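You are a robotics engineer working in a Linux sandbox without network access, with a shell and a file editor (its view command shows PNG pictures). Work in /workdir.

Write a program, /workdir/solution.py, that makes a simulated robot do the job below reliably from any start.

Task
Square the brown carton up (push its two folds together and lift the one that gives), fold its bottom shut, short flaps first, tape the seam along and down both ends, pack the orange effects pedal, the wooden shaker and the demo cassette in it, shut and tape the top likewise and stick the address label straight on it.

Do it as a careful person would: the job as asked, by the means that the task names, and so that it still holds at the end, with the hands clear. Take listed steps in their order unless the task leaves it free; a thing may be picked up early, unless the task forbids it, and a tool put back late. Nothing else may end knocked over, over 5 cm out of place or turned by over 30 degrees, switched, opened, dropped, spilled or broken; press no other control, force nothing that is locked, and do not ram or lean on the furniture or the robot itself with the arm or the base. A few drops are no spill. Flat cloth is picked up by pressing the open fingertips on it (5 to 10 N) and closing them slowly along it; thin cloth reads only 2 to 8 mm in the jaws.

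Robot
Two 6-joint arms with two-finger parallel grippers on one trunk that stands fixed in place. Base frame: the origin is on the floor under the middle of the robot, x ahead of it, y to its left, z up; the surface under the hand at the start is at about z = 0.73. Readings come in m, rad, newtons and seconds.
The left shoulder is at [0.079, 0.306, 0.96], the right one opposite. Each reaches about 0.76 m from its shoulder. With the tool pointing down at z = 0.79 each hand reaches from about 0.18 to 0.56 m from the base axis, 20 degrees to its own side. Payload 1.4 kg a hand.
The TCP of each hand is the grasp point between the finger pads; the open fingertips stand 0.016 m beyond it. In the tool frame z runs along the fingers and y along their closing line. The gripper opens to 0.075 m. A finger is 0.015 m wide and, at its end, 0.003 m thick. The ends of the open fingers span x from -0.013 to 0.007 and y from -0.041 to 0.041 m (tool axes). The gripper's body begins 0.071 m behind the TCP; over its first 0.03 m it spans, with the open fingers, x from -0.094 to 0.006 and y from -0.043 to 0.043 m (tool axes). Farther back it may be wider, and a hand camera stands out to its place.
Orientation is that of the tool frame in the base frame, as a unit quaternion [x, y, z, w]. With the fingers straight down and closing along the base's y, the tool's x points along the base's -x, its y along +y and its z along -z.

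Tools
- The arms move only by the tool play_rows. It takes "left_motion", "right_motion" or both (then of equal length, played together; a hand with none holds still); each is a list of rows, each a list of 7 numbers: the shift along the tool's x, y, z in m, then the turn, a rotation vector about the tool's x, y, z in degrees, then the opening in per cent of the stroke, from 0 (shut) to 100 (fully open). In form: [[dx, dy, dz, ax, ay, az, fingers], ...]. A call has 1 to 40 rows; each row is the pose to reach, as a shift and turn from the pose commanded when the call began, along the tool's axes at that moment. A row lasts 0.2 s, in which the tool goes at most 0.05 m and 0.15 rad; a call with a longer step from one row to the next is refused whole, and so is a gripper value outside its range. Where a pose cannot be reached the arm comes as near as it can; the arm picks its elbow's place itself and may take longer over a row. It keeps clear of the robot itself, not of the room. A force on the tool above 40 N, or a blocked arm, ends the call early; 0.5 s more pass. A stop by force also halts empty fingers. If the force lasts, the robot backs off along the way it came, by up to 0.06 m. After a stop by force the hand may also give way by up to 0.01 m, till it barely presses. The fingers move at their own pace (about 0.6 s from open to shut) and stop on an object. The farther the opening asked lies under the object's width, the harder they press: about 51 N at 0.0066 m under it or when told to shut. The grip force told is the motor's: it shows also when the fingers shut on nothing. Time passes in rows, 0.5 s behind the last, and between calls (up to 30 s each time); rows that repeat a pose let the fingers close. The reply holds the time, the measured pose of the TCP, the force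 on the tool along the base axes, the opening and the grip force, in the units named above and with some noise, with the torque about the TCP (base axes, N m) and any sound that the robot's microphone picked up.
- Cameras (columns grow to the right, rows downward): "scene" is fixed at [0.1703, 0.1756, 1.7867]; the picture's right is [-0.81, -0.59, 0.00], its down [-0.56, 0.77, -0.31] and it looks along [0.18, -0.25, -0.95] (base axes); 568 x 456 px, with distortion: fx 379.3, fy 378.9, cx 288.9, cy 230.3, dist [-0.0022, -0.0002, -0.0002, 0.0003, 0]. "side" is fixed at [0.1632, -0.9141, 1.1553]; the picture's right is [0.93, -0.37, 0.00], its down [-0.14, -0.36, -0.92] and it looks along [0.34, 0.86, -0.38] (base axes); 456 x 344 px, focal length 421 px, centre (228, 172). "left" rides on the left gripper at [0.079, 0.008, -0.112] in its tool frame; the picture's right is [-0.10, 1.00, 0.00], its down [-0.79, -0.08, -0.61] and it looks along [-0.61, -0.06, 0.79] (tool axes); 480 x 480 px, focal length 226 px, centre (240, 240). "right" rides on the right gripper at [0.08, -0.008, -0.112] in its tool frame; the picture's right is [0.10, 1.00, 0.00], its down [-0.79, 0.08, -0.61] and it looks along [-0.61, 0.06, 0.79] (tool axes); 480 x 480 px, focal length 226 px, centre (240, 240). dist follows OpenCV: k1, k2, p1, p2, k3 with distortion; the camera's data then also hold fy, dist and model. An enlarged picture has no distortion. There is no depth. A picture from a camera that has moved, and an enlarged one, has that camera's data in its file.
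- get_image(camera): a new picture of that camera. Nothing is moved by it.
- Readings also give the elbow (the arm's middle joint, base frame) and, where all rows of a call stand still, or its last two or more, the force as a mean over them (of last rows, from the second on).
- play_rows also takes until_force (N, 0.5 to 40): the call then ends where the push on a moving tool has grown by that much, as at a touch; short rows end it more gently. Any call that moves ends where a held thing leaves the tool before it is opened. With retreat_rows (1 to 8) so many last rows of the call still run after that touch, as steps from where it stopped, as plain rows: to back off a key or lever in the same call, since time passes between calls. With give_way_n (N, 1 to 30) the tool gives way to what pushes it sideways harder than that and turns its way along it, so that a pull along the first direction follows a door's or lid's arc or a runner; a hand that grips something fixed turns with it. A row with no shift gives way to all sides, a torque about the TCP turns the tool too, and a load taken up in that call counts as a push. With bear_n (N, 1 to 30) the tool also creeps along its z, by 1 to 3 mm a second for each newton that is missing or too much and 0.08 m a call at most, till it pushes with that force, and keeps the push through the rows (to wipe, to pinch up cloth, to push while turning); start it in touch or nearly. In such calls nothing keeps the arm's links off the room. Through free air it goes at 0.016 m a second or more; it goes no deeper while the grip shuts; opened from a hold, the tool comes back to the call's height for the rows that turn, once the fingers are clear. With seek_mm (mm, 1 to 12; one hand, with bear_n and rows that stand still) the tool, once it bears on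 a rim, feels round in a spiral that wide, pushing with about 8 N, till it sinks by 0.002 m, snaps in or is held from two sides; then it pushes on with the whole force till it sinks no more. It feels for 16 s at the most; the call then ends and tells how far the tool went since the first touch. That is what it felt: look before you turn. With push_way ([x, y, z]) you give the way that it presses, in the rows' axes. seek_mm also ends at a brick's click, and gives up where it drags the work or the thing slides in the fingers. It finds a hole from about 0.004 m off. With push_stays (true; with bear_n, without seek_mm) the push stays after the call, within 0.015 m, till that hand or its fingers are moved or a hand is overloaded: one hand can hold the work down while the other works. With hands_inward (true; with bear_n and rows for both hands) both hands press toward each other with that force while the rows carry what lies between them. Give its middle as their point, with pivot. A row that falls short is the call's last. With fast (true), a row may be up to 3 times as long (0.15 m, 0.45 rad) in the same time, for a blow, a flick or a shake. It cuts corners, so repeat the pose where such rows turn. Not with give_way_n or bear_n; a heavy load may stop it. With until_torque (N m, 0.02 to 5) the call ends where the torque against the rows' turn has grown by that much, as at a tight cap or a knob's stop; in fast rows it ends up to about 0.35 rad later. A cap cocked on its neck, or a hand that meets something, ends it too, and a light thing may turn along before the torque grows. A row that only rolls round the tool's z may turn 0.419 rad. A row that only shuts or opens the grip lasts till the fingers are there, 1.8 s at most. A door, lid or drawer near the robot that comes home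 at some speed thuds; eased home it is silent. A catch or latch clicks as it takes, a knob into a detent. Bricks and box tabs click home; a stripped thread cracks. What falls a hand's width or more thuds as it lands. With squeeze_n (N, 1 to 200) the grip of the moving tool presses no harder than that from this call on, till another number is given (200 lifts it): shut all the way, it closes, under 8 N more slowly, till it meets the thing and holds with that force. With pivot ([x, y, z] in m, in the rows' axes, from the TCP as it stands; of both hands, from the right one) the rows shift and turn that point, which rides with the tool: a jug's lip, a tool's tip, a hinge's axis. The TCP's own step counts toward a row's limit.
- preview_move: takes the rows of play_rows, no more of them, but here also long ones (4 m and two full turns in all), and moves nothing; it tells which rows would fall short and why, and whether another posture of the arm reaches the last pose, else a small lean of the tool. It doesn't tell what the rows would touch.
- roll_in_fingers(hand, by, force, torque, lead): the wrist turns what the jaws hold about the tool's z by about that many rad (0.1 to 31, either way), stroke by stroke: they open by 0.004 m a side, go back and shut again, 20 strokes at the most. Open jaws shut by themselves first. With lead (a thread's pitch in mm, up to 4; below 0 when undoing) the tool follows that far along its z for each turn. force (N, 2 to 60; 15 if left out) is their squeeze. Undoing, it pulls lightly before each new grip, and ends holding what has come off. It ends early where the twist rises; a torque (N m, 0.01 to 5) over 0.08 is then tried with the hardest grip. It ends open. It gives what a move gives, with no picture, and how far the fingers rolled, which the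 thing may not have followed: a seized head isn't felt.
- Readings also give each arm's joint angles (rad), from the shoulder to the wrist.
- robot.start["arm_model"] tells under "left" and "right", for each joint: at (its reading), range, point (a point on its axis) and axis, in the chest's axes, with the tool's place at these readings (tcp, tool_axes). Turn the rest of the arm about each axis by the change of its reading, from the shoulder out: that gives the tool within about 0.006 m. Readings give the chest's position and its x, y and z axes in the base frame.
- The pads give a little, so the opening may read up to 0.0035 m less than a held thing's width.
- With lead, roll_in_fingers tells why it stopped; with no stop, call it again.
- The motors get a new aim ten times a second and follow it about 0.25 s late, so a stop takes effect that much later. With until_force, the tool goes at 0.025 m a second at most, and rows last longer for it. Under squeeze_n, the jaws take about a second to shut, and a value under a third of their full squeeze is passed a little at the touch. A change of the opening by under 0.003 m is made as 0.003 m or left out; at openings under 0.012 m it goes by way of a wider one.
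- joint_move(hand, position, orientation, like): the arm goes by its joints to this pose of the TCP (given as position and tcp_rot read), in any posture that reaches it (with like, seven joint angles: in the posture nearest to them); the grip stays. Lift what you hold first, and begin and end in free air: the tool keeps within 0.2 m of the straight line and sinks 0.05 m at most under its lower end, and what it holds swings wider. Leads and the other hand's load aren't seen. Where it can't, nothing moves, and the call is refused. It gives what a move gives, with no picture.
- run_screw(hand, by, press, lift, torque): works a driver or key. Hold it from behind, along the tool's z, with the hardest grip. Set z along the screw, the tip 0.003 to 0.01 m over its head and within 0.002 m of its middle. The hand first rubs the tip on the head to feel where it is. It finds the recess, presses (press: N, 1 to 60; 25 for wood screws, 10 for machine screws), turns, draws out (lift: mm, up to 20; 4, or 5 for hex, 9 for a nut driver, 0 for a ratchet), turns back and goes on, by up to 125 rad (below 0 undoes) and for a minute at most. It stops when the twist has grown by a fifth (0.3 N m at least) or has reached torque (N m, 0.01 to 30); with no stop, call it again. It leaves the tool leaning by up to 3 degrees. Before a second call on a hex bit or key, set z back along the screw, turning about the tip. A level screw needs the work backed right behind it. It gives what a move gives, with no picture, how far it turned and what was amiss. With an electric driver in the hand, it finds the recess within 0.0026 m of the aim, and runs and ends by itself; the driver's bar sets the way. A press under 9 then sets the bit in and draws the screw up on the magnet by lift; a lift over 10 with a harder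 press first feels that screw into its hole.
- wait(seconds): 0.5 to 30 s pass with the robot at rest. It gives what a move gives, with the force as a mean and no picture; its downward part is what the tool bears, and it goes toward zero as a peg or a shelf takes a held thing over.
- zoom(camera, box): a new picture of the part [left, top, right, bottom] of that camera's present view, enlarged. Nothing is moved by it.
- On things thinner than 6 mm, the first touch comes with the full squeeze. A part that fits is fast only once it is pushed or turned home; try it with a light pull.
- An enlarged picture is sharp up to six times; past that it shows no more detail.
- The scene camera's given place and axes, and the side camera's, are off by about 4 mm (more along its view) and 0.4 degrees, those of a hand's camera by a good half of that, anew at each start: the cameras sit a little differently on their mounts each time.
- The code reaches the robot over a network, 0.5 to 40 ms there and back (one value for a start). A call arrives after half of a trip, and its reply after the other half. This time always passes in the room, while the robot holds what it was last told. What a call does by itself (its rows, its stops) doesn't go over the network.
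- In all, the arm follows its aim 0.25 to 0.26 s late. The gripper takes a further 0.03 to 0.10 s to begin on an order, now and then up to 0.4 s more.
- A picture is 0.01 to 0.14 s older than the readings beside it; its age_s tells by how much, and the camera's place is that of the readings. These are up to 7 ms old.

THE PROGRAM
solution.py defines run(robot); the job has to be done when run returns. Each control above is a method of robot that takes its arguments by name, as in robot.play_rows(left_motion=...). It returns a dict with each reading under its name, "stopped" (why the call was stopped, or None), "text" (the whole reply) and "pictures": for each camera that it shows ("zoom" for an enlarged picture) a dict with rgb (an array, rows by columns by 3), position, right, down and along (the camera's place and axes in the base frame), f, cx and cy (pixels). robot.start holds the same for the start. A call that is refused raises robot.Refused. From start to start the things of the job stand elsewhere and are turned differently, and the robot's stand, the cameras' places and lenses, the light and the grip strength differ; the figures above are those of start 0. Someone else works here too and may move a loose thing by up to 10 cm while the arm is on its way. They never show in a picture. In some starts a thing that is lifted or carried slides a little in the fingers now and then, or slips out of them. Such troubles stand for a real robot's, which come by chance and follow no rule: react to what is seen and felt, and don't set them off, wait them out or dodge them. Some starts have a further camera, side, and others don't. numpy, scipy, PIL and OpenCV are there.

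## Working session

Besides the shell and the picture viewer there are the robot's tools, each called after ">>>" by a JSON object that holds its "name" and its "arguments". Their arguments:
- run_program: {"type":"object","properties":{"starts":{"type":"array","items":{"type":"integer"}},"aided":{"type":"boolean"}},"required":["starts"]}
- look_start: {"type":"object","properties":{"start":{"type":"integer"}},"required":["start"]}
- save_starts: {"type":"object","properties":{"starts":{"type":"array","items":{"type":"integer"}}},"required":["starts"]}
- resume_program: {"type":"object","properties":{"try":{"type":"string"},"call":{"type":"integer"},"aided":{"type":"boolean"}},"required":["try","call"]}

Start 0 reads:
t: 0.0
left_position: [0.3018, 0.396, 0.9611]
left_tcp_rot: [-0.003, 1.0, 0.006, 0.002]
left_force: [0.3, 0.3, -0.7]
left_ft_torque: [0.01, 0.0, 0.0]
left_grip_width: 0.075
left_gripper_force: 0.0
left_joint angles: [-0.319, 0.108, 0.0, 1.785, 1.241, 1.583, -0.314]
left_elbow: [0.106, 0.3151, 1.222]
right_position: [0.278, -0.2795, 0.9631]
right_tcp_rot: [0.0, 1.0, 0.003, 0.001]
right_force: [-0.5, -0.2, -0.5]
right_ft_torque: [0.01, -0.02, 0.01]
right_grip_width: 0.075
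right_gripper_force: 0.0
right_joint angles: [0.075, -0.035, 0.0, 1.927, 1.248, 1.566, 0.075]
right_elbow: [0.0709, -0.299, 1.2242]
chest position: [-0.0002, 0.0, 0.9599]
chest axes: [[1.0, 0.0, 0.0], [0.0, 1.0, 0.0], [0.0, 0.0, 1.0]]
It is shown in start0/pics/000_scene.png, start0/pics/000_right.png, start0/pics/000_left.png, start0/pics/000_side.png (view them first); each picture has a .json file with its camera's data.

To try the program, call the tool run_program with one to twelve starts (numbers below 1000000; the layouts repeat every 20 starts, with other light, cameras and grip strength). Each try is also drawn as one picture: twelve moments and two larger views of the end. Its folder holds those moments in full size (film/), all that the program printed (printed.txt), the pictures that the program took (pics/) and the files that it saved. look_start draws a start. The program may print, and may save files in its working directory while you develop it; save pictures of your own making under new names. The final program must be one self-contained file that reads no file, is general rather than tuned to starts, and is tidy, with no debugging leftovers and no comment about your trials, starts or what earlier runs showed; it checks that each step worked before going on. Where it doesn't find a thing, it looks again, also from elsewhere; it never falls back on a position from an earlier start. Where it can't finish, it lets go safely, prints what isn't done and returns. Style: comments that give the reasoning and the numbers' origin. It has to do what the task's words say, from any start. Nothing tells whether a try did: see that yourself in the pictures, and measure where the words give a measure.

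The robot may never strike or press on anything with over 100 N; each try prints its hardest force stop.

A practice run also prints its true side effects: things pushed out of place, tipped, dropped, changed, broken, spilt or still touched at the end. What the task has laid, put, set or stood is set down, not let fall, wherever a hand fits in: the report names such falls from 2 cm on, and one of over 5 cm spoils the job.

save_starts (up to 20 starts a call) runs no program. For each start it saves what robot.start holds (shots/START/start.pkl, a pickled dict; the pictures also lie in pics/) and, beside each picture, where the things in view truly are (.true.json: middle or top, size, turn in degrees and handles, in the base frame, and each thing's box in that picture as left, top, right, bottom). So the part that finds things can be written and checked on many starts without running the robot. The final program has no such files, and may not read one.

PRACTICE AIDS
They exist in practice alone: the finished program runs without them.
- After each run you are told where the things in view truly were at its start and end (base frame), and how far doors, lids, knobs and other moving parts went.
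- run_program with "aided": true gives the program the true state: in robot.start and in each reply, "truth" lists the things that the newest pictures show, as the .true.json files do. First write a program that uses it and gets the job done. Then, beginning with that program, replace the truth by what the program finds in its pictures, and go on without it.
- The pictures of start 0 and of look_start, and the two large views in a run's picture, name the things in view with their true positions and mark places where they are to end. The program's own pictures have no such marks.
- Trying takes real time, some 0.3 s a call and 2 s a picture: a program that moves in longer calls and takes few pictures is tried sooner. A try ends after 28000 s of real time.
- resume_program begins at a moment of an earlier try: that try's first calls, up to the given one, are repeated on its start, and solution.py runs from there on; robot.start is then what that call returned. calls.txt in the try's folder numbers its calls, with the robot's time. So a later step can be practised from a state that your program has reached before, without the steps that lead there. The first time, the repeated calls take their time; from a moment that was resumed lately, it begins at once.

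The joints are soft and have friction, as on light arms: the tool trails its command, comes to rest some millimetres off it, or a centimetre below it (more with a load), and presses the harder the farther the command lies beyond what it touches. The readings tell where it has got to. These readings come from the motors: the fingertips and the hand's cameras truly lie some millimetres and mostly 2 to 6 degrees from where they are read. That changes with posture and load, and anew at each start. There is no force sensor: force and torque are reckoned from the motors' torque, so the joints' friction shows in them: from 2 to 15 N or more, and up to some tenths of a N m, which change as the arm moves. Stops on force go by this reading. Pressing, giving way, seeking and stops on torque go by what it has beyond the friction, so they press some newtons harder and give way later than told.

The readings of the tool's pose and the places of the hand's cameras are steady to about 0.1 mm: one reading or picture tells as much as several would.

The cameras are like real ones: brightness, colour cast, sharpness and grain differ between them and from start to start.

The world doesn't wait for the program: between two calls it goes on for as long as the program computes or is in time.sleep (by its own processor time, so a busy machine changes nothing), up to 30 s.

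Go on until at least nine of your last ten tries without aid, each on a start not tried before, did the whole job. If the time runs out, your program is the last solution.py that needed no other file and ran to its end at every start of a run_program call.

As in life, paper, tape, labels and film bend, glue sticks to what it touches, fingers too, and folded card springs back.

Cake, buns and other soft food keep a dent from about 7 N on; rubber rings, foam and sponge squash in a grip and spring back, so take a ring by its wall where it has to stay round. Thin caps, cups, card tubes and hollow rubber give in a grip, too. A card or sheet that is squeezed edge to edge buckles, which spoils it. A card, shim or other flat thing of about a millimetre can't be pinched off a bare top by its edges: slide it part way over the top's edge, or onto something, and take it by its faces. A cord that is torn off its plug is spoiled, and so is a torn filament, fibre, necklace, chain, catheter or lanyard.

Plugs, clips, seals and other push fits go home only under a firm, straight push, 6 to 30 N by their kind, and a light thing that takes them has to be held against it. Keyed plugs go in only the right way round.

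```bash
cd /workdir; ls -laR . | head -50; nproc; free -g; python3 -c "import numpy, scipy, cv2, PIL; print(numpy.__version__, scipy.__version__, cv2.__version__, PIL.__version__)"; pip list 2>/dev/null | head -50
```

```text
.:
total 16
drwxr-xr-x  4 agent agent 4096 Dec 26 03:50 .
drwxr-xr-x 22 root  root  4096 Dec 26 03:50 ..
drwxr-xr-x  2 agent agent 4096 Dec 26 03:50 pics
drwxr-xr-x  3 agent agent 4096 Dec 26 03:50 start0

./pics:
total 8
drwxr-xr-x 2 agent agent 4096 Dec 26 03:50 .
drwxr-xr-x 4 agent agent 4096 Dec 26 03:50 ..

./start0:
total 12
drwxr-xr-x 3 agent agent 4096 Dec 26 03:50 .
drwxr-xr-x 4 agent agent 4096 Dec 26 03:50 ..
drwxr-xr-x 2 agent agent 4096 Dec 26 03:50 pics

./start0/pics:
total 1344
drwxr-xr-x 2 agent agent   4096 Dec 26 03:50 .
drwxr-xr-x 3 agent agent   4096 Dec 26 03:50 ..
-rw-r--r-- 1 agent agent    197 Jan  1  1970 000_left.json
-rw-r--r-- 1 agent agent 335258 Jan  1  1970 000_left.png
-rw-r--r-- 1 agent agent    198 Jan  1  1970 000_right.json
-rw-r--r-- 1 agent agent 337805 Jan  1  1970 000_right.png
-rw-r--r-- 1 agent agent    279 Jan  1  1970 000_scene.json
-rw-r--r-- 1 agent agent 419287 Jan  1  1970 000_scene.png
-rw-r--r-- 1 agent agent    199 Jan  1  1970 000_side.json
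-rw-r--r-- 1 agent agent 249945 Jan  1  1970 000_side.png
2
               total        used        free      shared  buff/cache   available
Mem:               3           0           3           0           0           3
Swap:              0           0           0
2.3.5 1.16.1 4.12.0 12.3.0
```

View /workdir/start0/pics/000_scene.png

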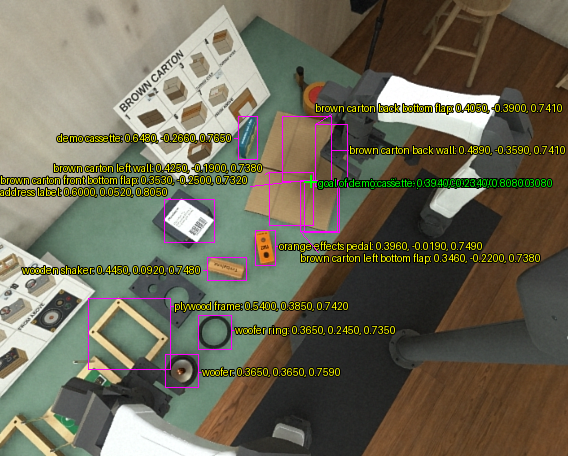

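View /workdir/start0/pics/000_side.png

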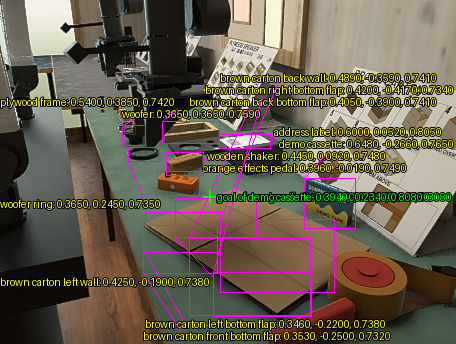

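View /workdir/start0/pics/000_left.png

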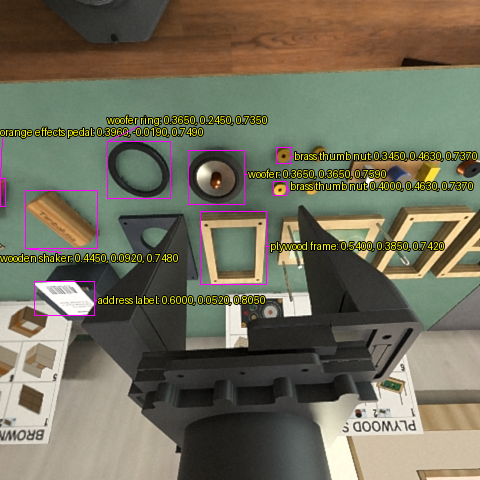

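View /workdir/start0/pics/000_right.png

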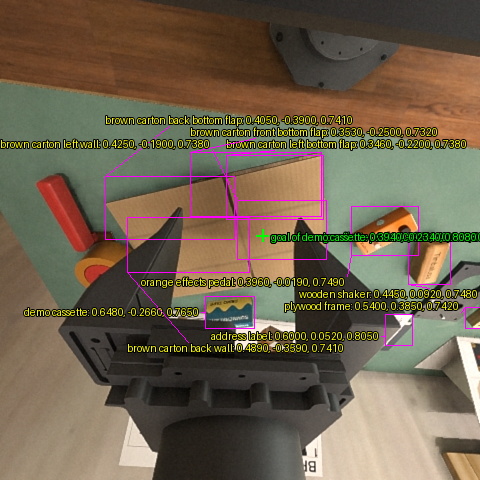

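>>> {"name": "save_starts", "arguments": {"starts": [0,1,2,3,4,5,6,7,8,9,10,11,12,13,14,15,16,17,18,19]}}

```text
shots/0: start.pkl, pics/000_scene.true.json, pics/000_right.true.json, pics/000_left.true.json, pics/000_side.true.json
shots/1: start.pkl, pics/000_scene.true.json, pics/000_right.true.json, pics/000_left.true.json, pics/000_side.true.json
shots/2: start.pkl, pics/000_scene.true.json, pics/000_right.true.json, pics/000_left.true.json, pics/000_side.true.json
shots/3: start.pkl, pics/000_scene.true.json, pics/000_right.true.json, pics/000_left.true.json, pics/000_side.true.json
shots/4: start.pkl, pics/000_scene.true.json, pics/000_right.true.json, pics/000_left.true.json, pics/000_side.true.json
shots/5: start.pkl, pics/000_scene.true.json, pics/000_right.true.json, pics/000_left.true.json, pics/000_side.true.json
shots/6: start.pkl, pics/000_scene.true.json, pics/000_right.true.json, pics/000_left.true.json, pics/000_side.true.json
shots/7: start.pkl, pics/000_scene.true.json, pics/000_right.true.json, pics/000_left.true.json, pics/000_side.true.json
shots/8: start.pkl, pics/000_scene.true.json, pics/000_right.true.json, pics/000_left.true.json, pics/000_side.true.json
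shots/9: start.pkl, pics/000_scene.true.json, pics/000_right.true.json, pics/000_left.true.json, pics/000_side.true.json
shots/10: start.pkl, pics/000_scene.true.json, pics/000_right.true.json, pics/000_left.true.json, pics/000_side.true.json
shots/11: start.pkl, pics/000_scene.true.json, pics/000_right.true.json, pics/000_left.true.json, pics/000_side.true.json
shots/12: start.pkl, pics/000_scene.true.json, pics/000_right.true.json, pics/000_left.true.json, pics/000_side.true.json
shots/13: start.pkl, pics/000_scene.true.json, pics/000_right.true.json, pics/000_left.true.json, pics/000_side.true.json
shots/14: start.pkl, pics/000_scene.true.json, pics/000_right.true.json, pics/000_left.true.json, pics/000_side.true.json
shots/15: start.pkl, pics/000_scene.true.json, pics/000_right.true.json, pics/000_left.true.json, pics/000_side.true.json
shots/16: start.pkl, pics/000_scene.true.json, pics/000_right.true.json, pics/000_left.true.json, pics/000_side.true.json
shots/17: start.pkl, pics/000_scene.true.json, pics/000_right.true.json, pics/000_left.true.json, pics/000_side.true.json
shots/18: start.pkl, pics/000_scene.true.json, pics/000_right.true.json, pics/000_left.true.json, pics/000_side.true.json
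shots/19: start.pkl, pics/000_scene.true.json, pics/000_right.true.json, pics/000_left.true.json, pics/000_side.true.json
```

```bash
cd /workdir; cat start0/pics/*.json; ls; ls shots/0 shots/0/*
```

```text
{"position": [0.2217, 0.4031, 1.0722], "right": [0.0932, 0.9956, 0.0141], "down": [0.786, -0.0824, 0.6127], "along": [0.6111, -0.046, -0.7901], "f": 225.9, "cx": 240.0, "cy": 240.0, "age_s": 0.041}{"position": [0.1973, -0.2882, 1.0746], "right": [-0.0976, 0.9952, 0.0058], "down": [0.7863, 0.0735, 0.6135], "along": [0.6101, 0.0644, -0.7897], "f": 225.9, "cx": 240.0, "cy": 240.0, "age_s": 0.05}{"position": [0.1703, 0.1756, 1.7867], "right": [-0.8092, -0.5876, 0.0], "down": [-0.5587, 0.7693, -0.3099], "along": [0.1821, -0.2507, -0.9508], "f": 379.3, "cx": 288.9, "cy": 230.3, "fy": 378.9, "dist": [-0.0022, -0.0002, -0.0002, 0.0003, 0], "model": "radial", "age_s": 0.066}{"position": [0.1632, -0.9141, 1.1553], "right": [0.9299, -0.3678, 0.0], "down": [-0.1413, -0.3572, -0.9233], "along": [0.3396, 0.8586, -0.3842], "f": 421.1, "cx": 228.0, "cy": 172.0, "age_s": 0.092}pics
shots
start0
shots/0/start.pkl

shots/0:
pics
start.pkl

shots/0/pics:
000_left.json
000_left.png
000_left.true.json
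000_right.json
000_right.png
000_right.true.json
000_scene.json
000_scene.png
000_scene.true.json
000_side.json
000_side.png
000_side.true.json
```

```bash
cd /workdir; python3 -c "
import pickle, json
s=pickle.load(open('shots/0/start.pkl','rb'))
for k,v in s.items():
    if k=='pictures':
        for c,p in v.items(): print(c,{a:(b if a!='rgb' else b.shape) for a,b in p.items()})
    else: print(k,':',v)
for c in ['scene','side','right']:
    print(c)
    d=json.load(open(f'shots/0/pics/000_{c}.true.json'))
    for t in d if isinstance(d,list) else d.items(): print('  ',t)
"
```

```text
stopped : None
text : t: 0.0
left_position: [0.3018, 0.396, 0.9611]
left_tcp_rot: [-0.003, 1.0, 0.006, 0.002]
left_force: [0.3, 0.3, -0.7]
left_ft_torque: [0.01, 0.0, 0.0]
left_grip_width: 0.075
left_gripper_force: 0.0
left_joint angles: [-0.319, 0.108, 0.0, 1.785, 1.241, 1.583, -0.314]
left_elbow: [0.106, 0.3151, 1.222]
right_position: [0.278, -0.2795, 0.9631]
right_tcp_rot: [0.0, 1.0, 0.003, 0.001]
right_force: [-0.5, -0.2, -0.5]
right_ft_torque: [0.01, -0.02, 0.01]
right_grip_width: 0.075
right_gripper_force: 0.0
right_joint angles: [0.075, -0.035, 0.0, 1.927, 1.248, 1.566, 0.075]
right_elbow: [0.0709, -0.299, 1.2242]
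chest position: [-0.0002, 0.0, 0.9599]
chest axes: [[1.0, 0.0, 0.0], [0.0, 1.0, 0.0], [0.0, 0.0, 1.0]]
t : 0.0
left_position : [0.3018, 0.396, 0.9611]
left_tcp_rot : [-0.003, 1.0, 0.006, 0.002]
left_force : [0.3, 0.3, -0.7]
left_ft_torque : [0.01, 0.0, 0.0]
left_grip_width : 0.075
left_gripper_force : 0.0
left_joint angles : [-0.319, 0.108, 0.0, 1.785, 1.241, 1.583, -0.314]
left_elbow : [0.106, 0.3151, 1.222]
right_position : [0.278, -0.2795, 0.9631]
right_tcp_rot : [0.0, 1.0, 0.003, 0.001]
right_force : [-0.5, -0.2, -0.5]
right_ft_torque : [0.01, -0.02, 0.01]
right_grip_width : 0.075
right_gripper_force : 0.0
right_joint angles : [0.075, -0.035, 0.0, 1.927, 1.248, 1.566, 0.075]
right_elbow : [0.0709, -0.299, 1.2242]
chest position : [-0.0002, 0.0, 0.9599]
chest axes : [[1.0, 0.0, 0.0], [0.0, 1.0, 0.0], [0.0, 0.0, 1.0]]
scene {'position': array([0.1703, 0.1756, 1.7867]), 'right': array([-0.8092, -0.5876,  0.    ]), 'down': array([-0.5587,  0.7693, -0.3099]), 'along': array([ 0.1821, -0.2507, -0.9508]), 'f': 379.3, 'cx': 288.9, 'cy': 230.3, 'fy': 378.9, 'dist': array([-0.0022, -0.0002, -0.0002,  0.0003,  0.    ]), 'model': 'radial', 'age_s': 0.066, 'rgb': (456, 568, 3)}
right {'position': array([ 0.1973, -0.2882,  1.0746]), 'right': array([-0.0976,  0.9952,  0.0058]), 'down': array([0.7863, 0.0735, 0.6135]), 'along': array([ 0.6101,  0.0644, -0.7897]), 'f': 225.9, 'cx': 240.0, 'cy': 240.0, 'age_s': 0.05, 'rgb': (480, 480, 3)}
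left {'position': array([0.2217, 0.4031, 1.0722]), 'right': array([0.0932, 0.9956, 0.0141]), 'down': array([ 0.786 , -0.0824,  0.6127]), 'along': array([ 0.6111, -0.046 , -0.7901]), 'f': 225.9, 'cx': 240.0, 'cy': 240.0, 'age_s': 0.041, 'rgb': (480, 480, 3)}
side {'position': array([ 0.1632, -0.9141,  1.1553]), 'right': array([ 0.9299, -0.3678,  0.    ]), 'down': array([-0.1413, -0.3572, -0.9233]), 'along': array([ 0.3396,  0.8586, -0.3842]), 'f': 421.1, 'cx': 228.0, 'cy': 172.0, 'age_s': 0.092, 'rgb': (344, 456, 3)}
arm_model : {'left': {'at': [-0.31887, 0.10856, 0.0, 1.78547, 1.24093, 1.58232, -0.31451], 'range': [[-2.58309, 3.01942], [-1.53589, 2.05949], [0.0, 0.0], [0.03491, 3.05433], [-1.53589, 1.53589], [0.03491, 3.10669], [-2.05949, 2.05949]], 'point': [[0.06, 0.3, -0.0409], [0.079, 0.3062, 0.0], [0.079, 0.3062, 0.0], [0.1062, 0.3152, 0.2624], [0.3449, 0.394, 0.2415], [0.3828, 0.4066, 0.1678], [0.3454, 0.3946, 0.1322]], 'axis': [[0.0, 0.0, -1.0], [-0.3135, 0.9496, 0.0], [0.0, 0.0, 0.0], [-0.3135, 0.9496, 0.0], [-0.3135, 0.9496, 0.0], [0.9496, 0.3135, 0.0066], [-0.0026, -0.013, 0.9999]], 'slides': [False, False, False, False, False, False, False], 'tcp': [0.3017, 0.3961, 0.0011], 'tool_axes': [[-1.0, -0.0044, -0.0027], [-0.0044, 0.9999, 0.0129], [0.0026, 0.013, -0.9999]]}, 'right': {'at': [0.07453, -0.03508, 0.0, 1.92667, 1.24774, 1.56591, 0.07435], 'range': [[-2.58309, 3.01942], [-1.53589, 2.05949], [0.0, 0.0], [0.03491, 3.05433], [-1.53589, 1.53589], [0.03491, 3.10669], [-2.05949, 2.05949]], 'point': [[0.06, -0.3, -0.0409], [0.0799, -0.2985, 0.0], [0.0799, -0.2985, 0.0], [0.0707, -0.2992, 0.2638], [0.3214, -0.2804, 0.2435], [0.361, -0.2775, 0.1696], [0.3217, -0.2803, 0.1342]], 'axis': [[0.0, 0.0, 1.0], [-0.0745, 0.9972, 0.0], [0.0, 0.0, 0.0], [-0.0745, 0.9972, 0.0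], [-0.0745, 0.9972, 0.0], [-0.9972, -0.0745, -0.0022], [0.0018, 0.005, -1.0]], 'slides': [False, False, False, False, False, False, False], 'tcp': [0.2779, -0.2796, 0.0031], 'tool_axes': [[-1.0, -0.0002, -0.0018], [-0.0002, 1.0, 0.005], [0.0018, 0.005, -1.0]]}}
scene
   ('time_s', 0.0)
   ('things', [{'name': 'orange effects pedal', 'centre': [0.396, -0.019, 0.749], 'size': [0.04, 0.092, 0.039], 'yaw': 48.0, 'tilt': 0, 'foot_top_z': [0.73, 0.769], 'box': [255, 230, 275, 265]}, {'name': 'brown carton inside', 'top': [0.394, -0.234, 0.808], 'size': [0.198, 0.138], 'yaw': -69.0}, {'name': 'wooden shaker', 'centre': [0.445, 0.092, 0.748], 'size': [0.036, 0.1, 0.036], 'yaw': -69.0, 'tilt': 0, 'foot_top_z': [0.73, 0.766], 'box': [207, 257, 246, 280]}, {'name': 'demo cassette', 'centre': [0.648, -0.266, 0.765], 'size': [0.109, 0.017, 0.07], 'yaw': -70.0, 'tilt': 0, 'foot_top_z': [0.73, 0.8], 'box': [238, 116, 257, 159]}, {'name': 'address label', 'centre': [0.6, 0.052, 0.805], 'size': [0.076, 0.114, 0.0], 'yaw': -88.0, 'tilt': 0, 'foot_top_z': [0.804, 0.806], 'box': [164, 199, 214, 242]}, {'name': 'woofer', 'centre': [0.365, 0.365, 0.759], 'size': [0.08, 0.08, 0.058], 'yaw': -90.0, 'tilt': 0, 'foot_top_z': [0.73, 0.788], 'box': [165, 354, 198, 387]}, {'name': 'brass thumb nut', 'centre': [0.345, 0.463, 0.737], 'size': [0.021, 0.021, 0.014], 'yaw': -90.0, 'tilt': 0, 'foot_top_z': [0.73, 0.744]}, {'name': 'brown carton left bottom flap', 'centre': [0.346, -0.22, 0.738], 'handles': [[0.326, -0.253, 0.739]], 'moves': 'turns', 'axis': [0.35, -0.94, 0.03], 'pivot': [0.382, -0.207, 0.738], 'now': 0.0, 'shut_open': [90.0, 0.0], 'box': [300, 181, 337, 231]}, {'name': 'brown carton front bottom flap', 'centre': [0.353, -0.25, 0.732], 'handles': [[0.313, -0.228, 0.732]], 'moves': 'turns',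 'axis': [-0.35, 0.94, 0.0], 'pivot': [0.389, -0.236, 0.732], 'now': 0.0, 'shut_open': [90.0, 0.0], 'box': [304, 180, 339, 232]}, {'name': 'brass thumb nut', 'centre': [0.4, 0.463, 0.737], 'size': [0.021, 0.021, 0.014], 'yaw': -90.0, 'tilt': 0, 'foot_top_z': [0.73, 0.744]}, {'name': 'brown carton back bottom flap', 'centre': [0.405, -0.39, 0.741], 'handles': [[0.389, -0.432, 0.741]], 'moves': 'turns', 'axis': [0.35, -0.94, 0.0], 'pivot': [0.441, -0.377, 0.741], 'now': 0.0, 'shut_open': [90.0, 0.0], 'box': [315, 124, 347, 186]}, {'name': 'woofer ring', 'centre': [0.365, 0.245, 0.735], 'size': [0.088, 0.088, 0.011], 'yaw': -90.0, 'tilt': 0, 'foot_top_z': [0.73, 0.741], 'box': [198, 315, 231, 349]}, {'name': 'brown carton left wall', 'centre': [0.425, -0.19, 0.738], 'moves': 'turns', 'axis': [-0.94, -0.35, 0.0], 'pivot': [0.452, -0.261, 0.739], 'now': 2.0, 'shut_open': [90.0, 0.0], 'box': [269, 172, 313, 225]}, {'name': 'brown carton right bottom flap', 'centre': [0.42, -0.417, 0.734], 'handles': [[0.383, -0.405, 0.734]], 'moves': 'turns', 'axis': [-0.35, 0.94, -0.03], 'pivot': [0.455, -0.404, 0.734], 'now': -0.0, 'shut_open': [90.0, 0.0]}, {'name': 'brown carton back wall', 'centre': [0.489, -0.359, 0.741], 'moves': 'turns', 'axis': [-0.94, -0.35, 0.0], 'pivot': [0.525, -0.457, 0.739], 'now': 178.0, 'shut_open': [90.0, 0.0], 'box': [282, 116, 331, 181]}, {'name': 'plywood frame', 'centre': [0.54, 0.385, 0.742], 'size': [0.18, 0.115, 0.024], 'yaw': 0.0, 'tilt': 0, 'foot_top_z': [0.73, 0.754], 'box': [88, 298, 170, 369]}])
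side
   ('time_s', 0.0)
   ('things', [{'name': 'orange effects pedal', 'centre': [0.396, -0.019, 0.749], 'size': [0.04, 0.092, 0.039], 'yaw': 48.0, 'tilt': 0, 'foot_top_z': [0.73, 0.769], 'box': [157, 171, 199, 195]}, {'name': 'brown carton inside', 'top': [0.394, -0.234, 0.808], 'size': [0.198, 0.138], 'yaw': -69.0}, {'name': 'wooden shaker', 'centre': [0.445, 0.092, 0.748], 'size': [0.036, 0.1, 0.036], 'yaw': -69.0, 'tilt': 0, 'foot_top_z': [0.73, 0.766], 'box': [166, 152, 203, 175]}, {'name': 'demo cassette', 'centre': [0.648, -0.266, 0.765], 'size': [0.109, 0.017, 0.07], 'yaw': -70.0, 'tilt': 0, 'foot_top_z': [0.73, 0.8], 'box': [304, 178, 355, 228]}, {'name': 'address label', 'centre': [0.6, 0.052, 0.805], 'size': [0.076, 0.114, 0.0], 'yaw': -88.0, 'tilt': 0, 'foot_top_z': [0.804, 0.806], 'box': [219, 134, 270, 148]}, {'name': 'woofer', 'centre': [0.365, 0.365, 0.759], 'size': [0.08, 0.08, 0.058], 'yaw': -90.0, 'tilt': 0, 'foot_top_z': [0.73, 0.788], 'box': [122, 125, 145, 145]}, {'name': 'brass thumb nut', 'centre': [0.345, 0.463, 0.737], 'size': [0.021, 0.021, 0.014], 'yaw': -90.0, 'tilt': 0, 'foot_top_z': [0.73, 0.744]}, {'name': 'brown carton left bottom flap', 'centre': [0.346, -0.22, 0.738], 'handles': [[0.326, -0.253, 0.739]], 'moves': 'turns', 'axis': [0.35, -0.94, 0.03], 'pivot': [0.382, -0.207, 0.738], 'now': 0.0, 'shut_open': [90.0, 0.0], 'box': [145, 212, 220, 252]}, {'name': 'brown carton front bottom flap', 'centre': [0.353, -0.25, 0.732], 'handles': [[0.313, -0.228, 0.732]], 'moves': 'turns', 'axis': [-0.35, 0.94, 0.0], 'pivot': [0.389, -0.236, 0.732], 'now': 0.0, 'shut_open': [90.0, 0.0], 'box': [143, 225, 217, 273]}, {'name': 'brass thumb nut', 'centre': [0.4, 0.463, 0.737], 'size': [0.021, 0.021, 0.014], 'yaw': -90.0, 'tilt': 0, 'foot_top_z': [0.73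, 0.744]}, {'name': 'brown carton back bottom flap', 'centre': [0.405, -0.39, 0.741], 'handles': [[0.389, -0.432, 0.741]], 'moves': 'turns', 'axis': [0.35, -0.94, 0.0], 'pivot': [0.441, -0.377, 0.741], 'now': 0.0, 'shut_open': [90.0, 0.0], 'box': [189, 238, 310, 315]}, {'name': 'woofer ring', 'centre': [0.365, 0.245, 0.735], 'size': [0.088, 0.088, 0.011], 'yaw': -90.0, 'tilt': 0, 'foot_top_z': [0.73, 0.741], 'box': [128, 147, 159, 161]}, {'name': 'brown carton left wall', 'centre': [0.425, -0.19, 0.738], 'moves': 'turns', 'axis': [-0.94, -0.35, 0.0], 'pivot': [0.452, -0.261, 0.739], 'now': 2.0, 'shut_open': [90.0, 0.0], 'box': [175, 198, 256, 237]}, {'name': 'brown carton right bottom flap', 'centre': [0.42, -0.417, 0.734], 'handles': [[0.383, -0.405, 0.734]], 'moves': 'turns', 'axis': [-0.35, 0.94, -0.03], 'pivot': [0.455, -0.404, 0.734], 'now': -0.0, 'shut_open': [90.0, 0.0], 'box': [213, 272, 311, 316]}, {'name': 'brown carton back wall', 'centre': [0.489, -0.359, 0.741], 'moves': 'turns', 'axis': [-0.94, -0.35, 0.0], 'pivot': [0.525, -0.457, 0.739], 'now': 178.0, 'shut_open': [90.0, 0.0], 'box': [220, 219, 334, 292]}, {'name': 'plywood frame', 'centre': [0.54, 0.385, 0.742], 'size': [0.18, 0.115, 0.024], 'yaw': 0.0, 'tilt': 0, 'foot_top_z': [0.73, 0.754], 'box': [162, 121, 219, 143]}])
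right
   ('time_s', 0.0)
   ('things', [{'name': 'orange effects pedal', 'centre': [0.396, -0.019, 0.749], 'size': [0.04, 0.092, 0.039], 'yaw': 48.0, 'tilt': 0, 'foot_top_z': [0.73, 0.769], 'box': [351, 206, 418, 255]}, {'name': 'brown carton inside', 'top': [0.394, -0.234, 0.808], 'size': [0.198, 0.138], 'yaw': -69.0}, {'name': 'wooden shaker', 'centre': [0.445, 0.092, 0.748], 'size': [0.036, 0.1, 0.036], 'yaw': -69.0, 'tilt': 0, 'foot_top_z': [0.73, 0.766], 'box': [408, 233, 450, 284]}, {'name': 'demo cassette', 'centre': [0.648, -0.266, 0.765], 'size': [0.109, 0.017, 0.07], 'yaw': -70.0, 'tilt': 0, 'foot_top_z': [0.73, 0.8], 'box': [205, 296, 254, 328]}, {'name': 'address label', 'centre': [0.6, 0.052, 0.805], 'size': [0.076, 0.114, 0.0], 'yaw': -88.0, 'tilt': 0, 'foot_top_z': [0.804, 0.806], 'box': [385, 314, 412, 345]}, {'name': 'woofer', 'centre': [0.365, 0.365, 0.759], 'size': [0.08, 0.08, 0.058], 'yaw': -90.0, 'tilt': 0, 'foot_top_z': [0.73, 0.788]}, {'name': 'brass thumb nut', 'centre': [0.345, 0.463, 0.737], 'size': [0.021, 0.021, 0.014], 'yaw': -90.0, 'tilt': 0, 'foot_top_z': [0.73, 0.744]}, {'name': 'brown carton left bottom flap', 'centre': [0.346, -0.22, 0.738], 'handles': [[0.326, -0.253, 0.739]], 'moves': 'turns', 'axis': [0.35, -0.94, 0.03], 'pivot': [0.382, -0.207, 0.738], 'now': 0.0, 'shut_open': [90.0, 0.0], 'box': [226, 155, 323, 219]}, {'name': 'brown carton front bottom flap', 'centre': [0.353, -0.25, 0.732], 'handles': [[0.313, -0.228, 0.732]], 'moves': 'turns', 'axis': [-0.35, 0.94, 0.0], 'pivot': [0.389, -0.236, 0.732], 'now': 0.0, 'shut_open': [90.0, 0.0], 'box': [190, 152, 321, 216]}, {'name': 'brass thumb nut', 'centre': [0.4, 0.463, 0.737], 'size': [0.021, 0.021, 0.014], 'yaw': -90.0, 'tilt': 0, 'foot_top_z': [0.73, 0.744]}, {'name': 'brown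 carton back bottom flap', 'centre': [0.405, -0.39, 0.741], 'handles': [[0.389, -0.432, 0.741]], 'moves': 'turns', 'axis': [0.35, -0.94, 0.0], 'pivot': [0.441, -0.377, 0.741], 'now': 0.0, 'shut_open': [90.0, 0.0], 'box': [105, 176, 234, 239]}, {'name': 'woofer ring', 'centre': [0.365, 0.245, 0.735], 'size': [0.088, 0.088, 0.011], 'yaw': -90.0, 'tilt': 0, 'foot_top_z': [0.73, 0.741]}, {'name': 'brown carton left wall', 'centre': [0.425, -0.19, 0.738], 'moves': 'turns', 'axis': [-0.94, -0.35, 0.0], 'pivot': [0.452, -0.261, 0.739], 'now': 2.0, 'shut_open': [90.0, 0.0], 'box': [237, 200, 326, 259]}, {'name': 'brown carton right bottom flap', 'centre': [0.42, -0.417, 0.734], 'handles': [[0.383, -0.405, 0.734]], 'moves': 'turns', 'axis': [-0.35, 0.94, -0.03], 'pivot': [0.455, -0.404, 0.734], 'now': -0.0, 'shut_open': [90.0, 0.0]}, {'name': 'brown carton back wall', 'centre': [0.489, -0.359, 0.741], 'moves': 'turns', 'axis': [-0.94, -0.35, 0.0], 'pivot': [0.525, -0.457, 0.739], 'now': 178.0, 'shut_open': [90.0, 0.0], 'box': [127, 217, 249, 272]}, {'name': 'plywood frame', 'centre': [0.54, 0.385, 0.742], 'size': [0.18, 0.115, 0.024], 'yaw': 0.0, 'tilt': 0, 'foot_top_z': [0.73, 0.754], 'box': [465, 307, 480, 328]}])
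```

```bash
cd /workdir; mkdir -p v; python3 -c "
from PIL import Image
for g in range(2):
    W=Image.new('RGB',(568*4,456*3))
    for i in range(12):
        n=g*10+i
        if n<20: W.paste(Image.open(f'shots/{n}/pics/000_scene.png').resize((568,456)),((i%4)*568,(i//4)*456))
    W.save(f'v/scenes{g}.png')
for n in range(20): print(n,Image.open(f'shots/{n}/pics/000_scene.png').size)
"
```

```text
0 (568, 456)
1 (568, 456)
2 (568, 456)
3 (568, 456)
4 (568, 456)
5 (568, 456)
6 (568, 456)
7 (568, 456)
8 (568, 456)
9 (568, 456)
10 (568, 456)
11 (568, 456)
12 (568, 456)
13 (568, 456)
14 (568, 456)
15 (568, 456)
16 (568, 456)
17 (568, 456)
18 (568, 456)
19 (568, 456)
```

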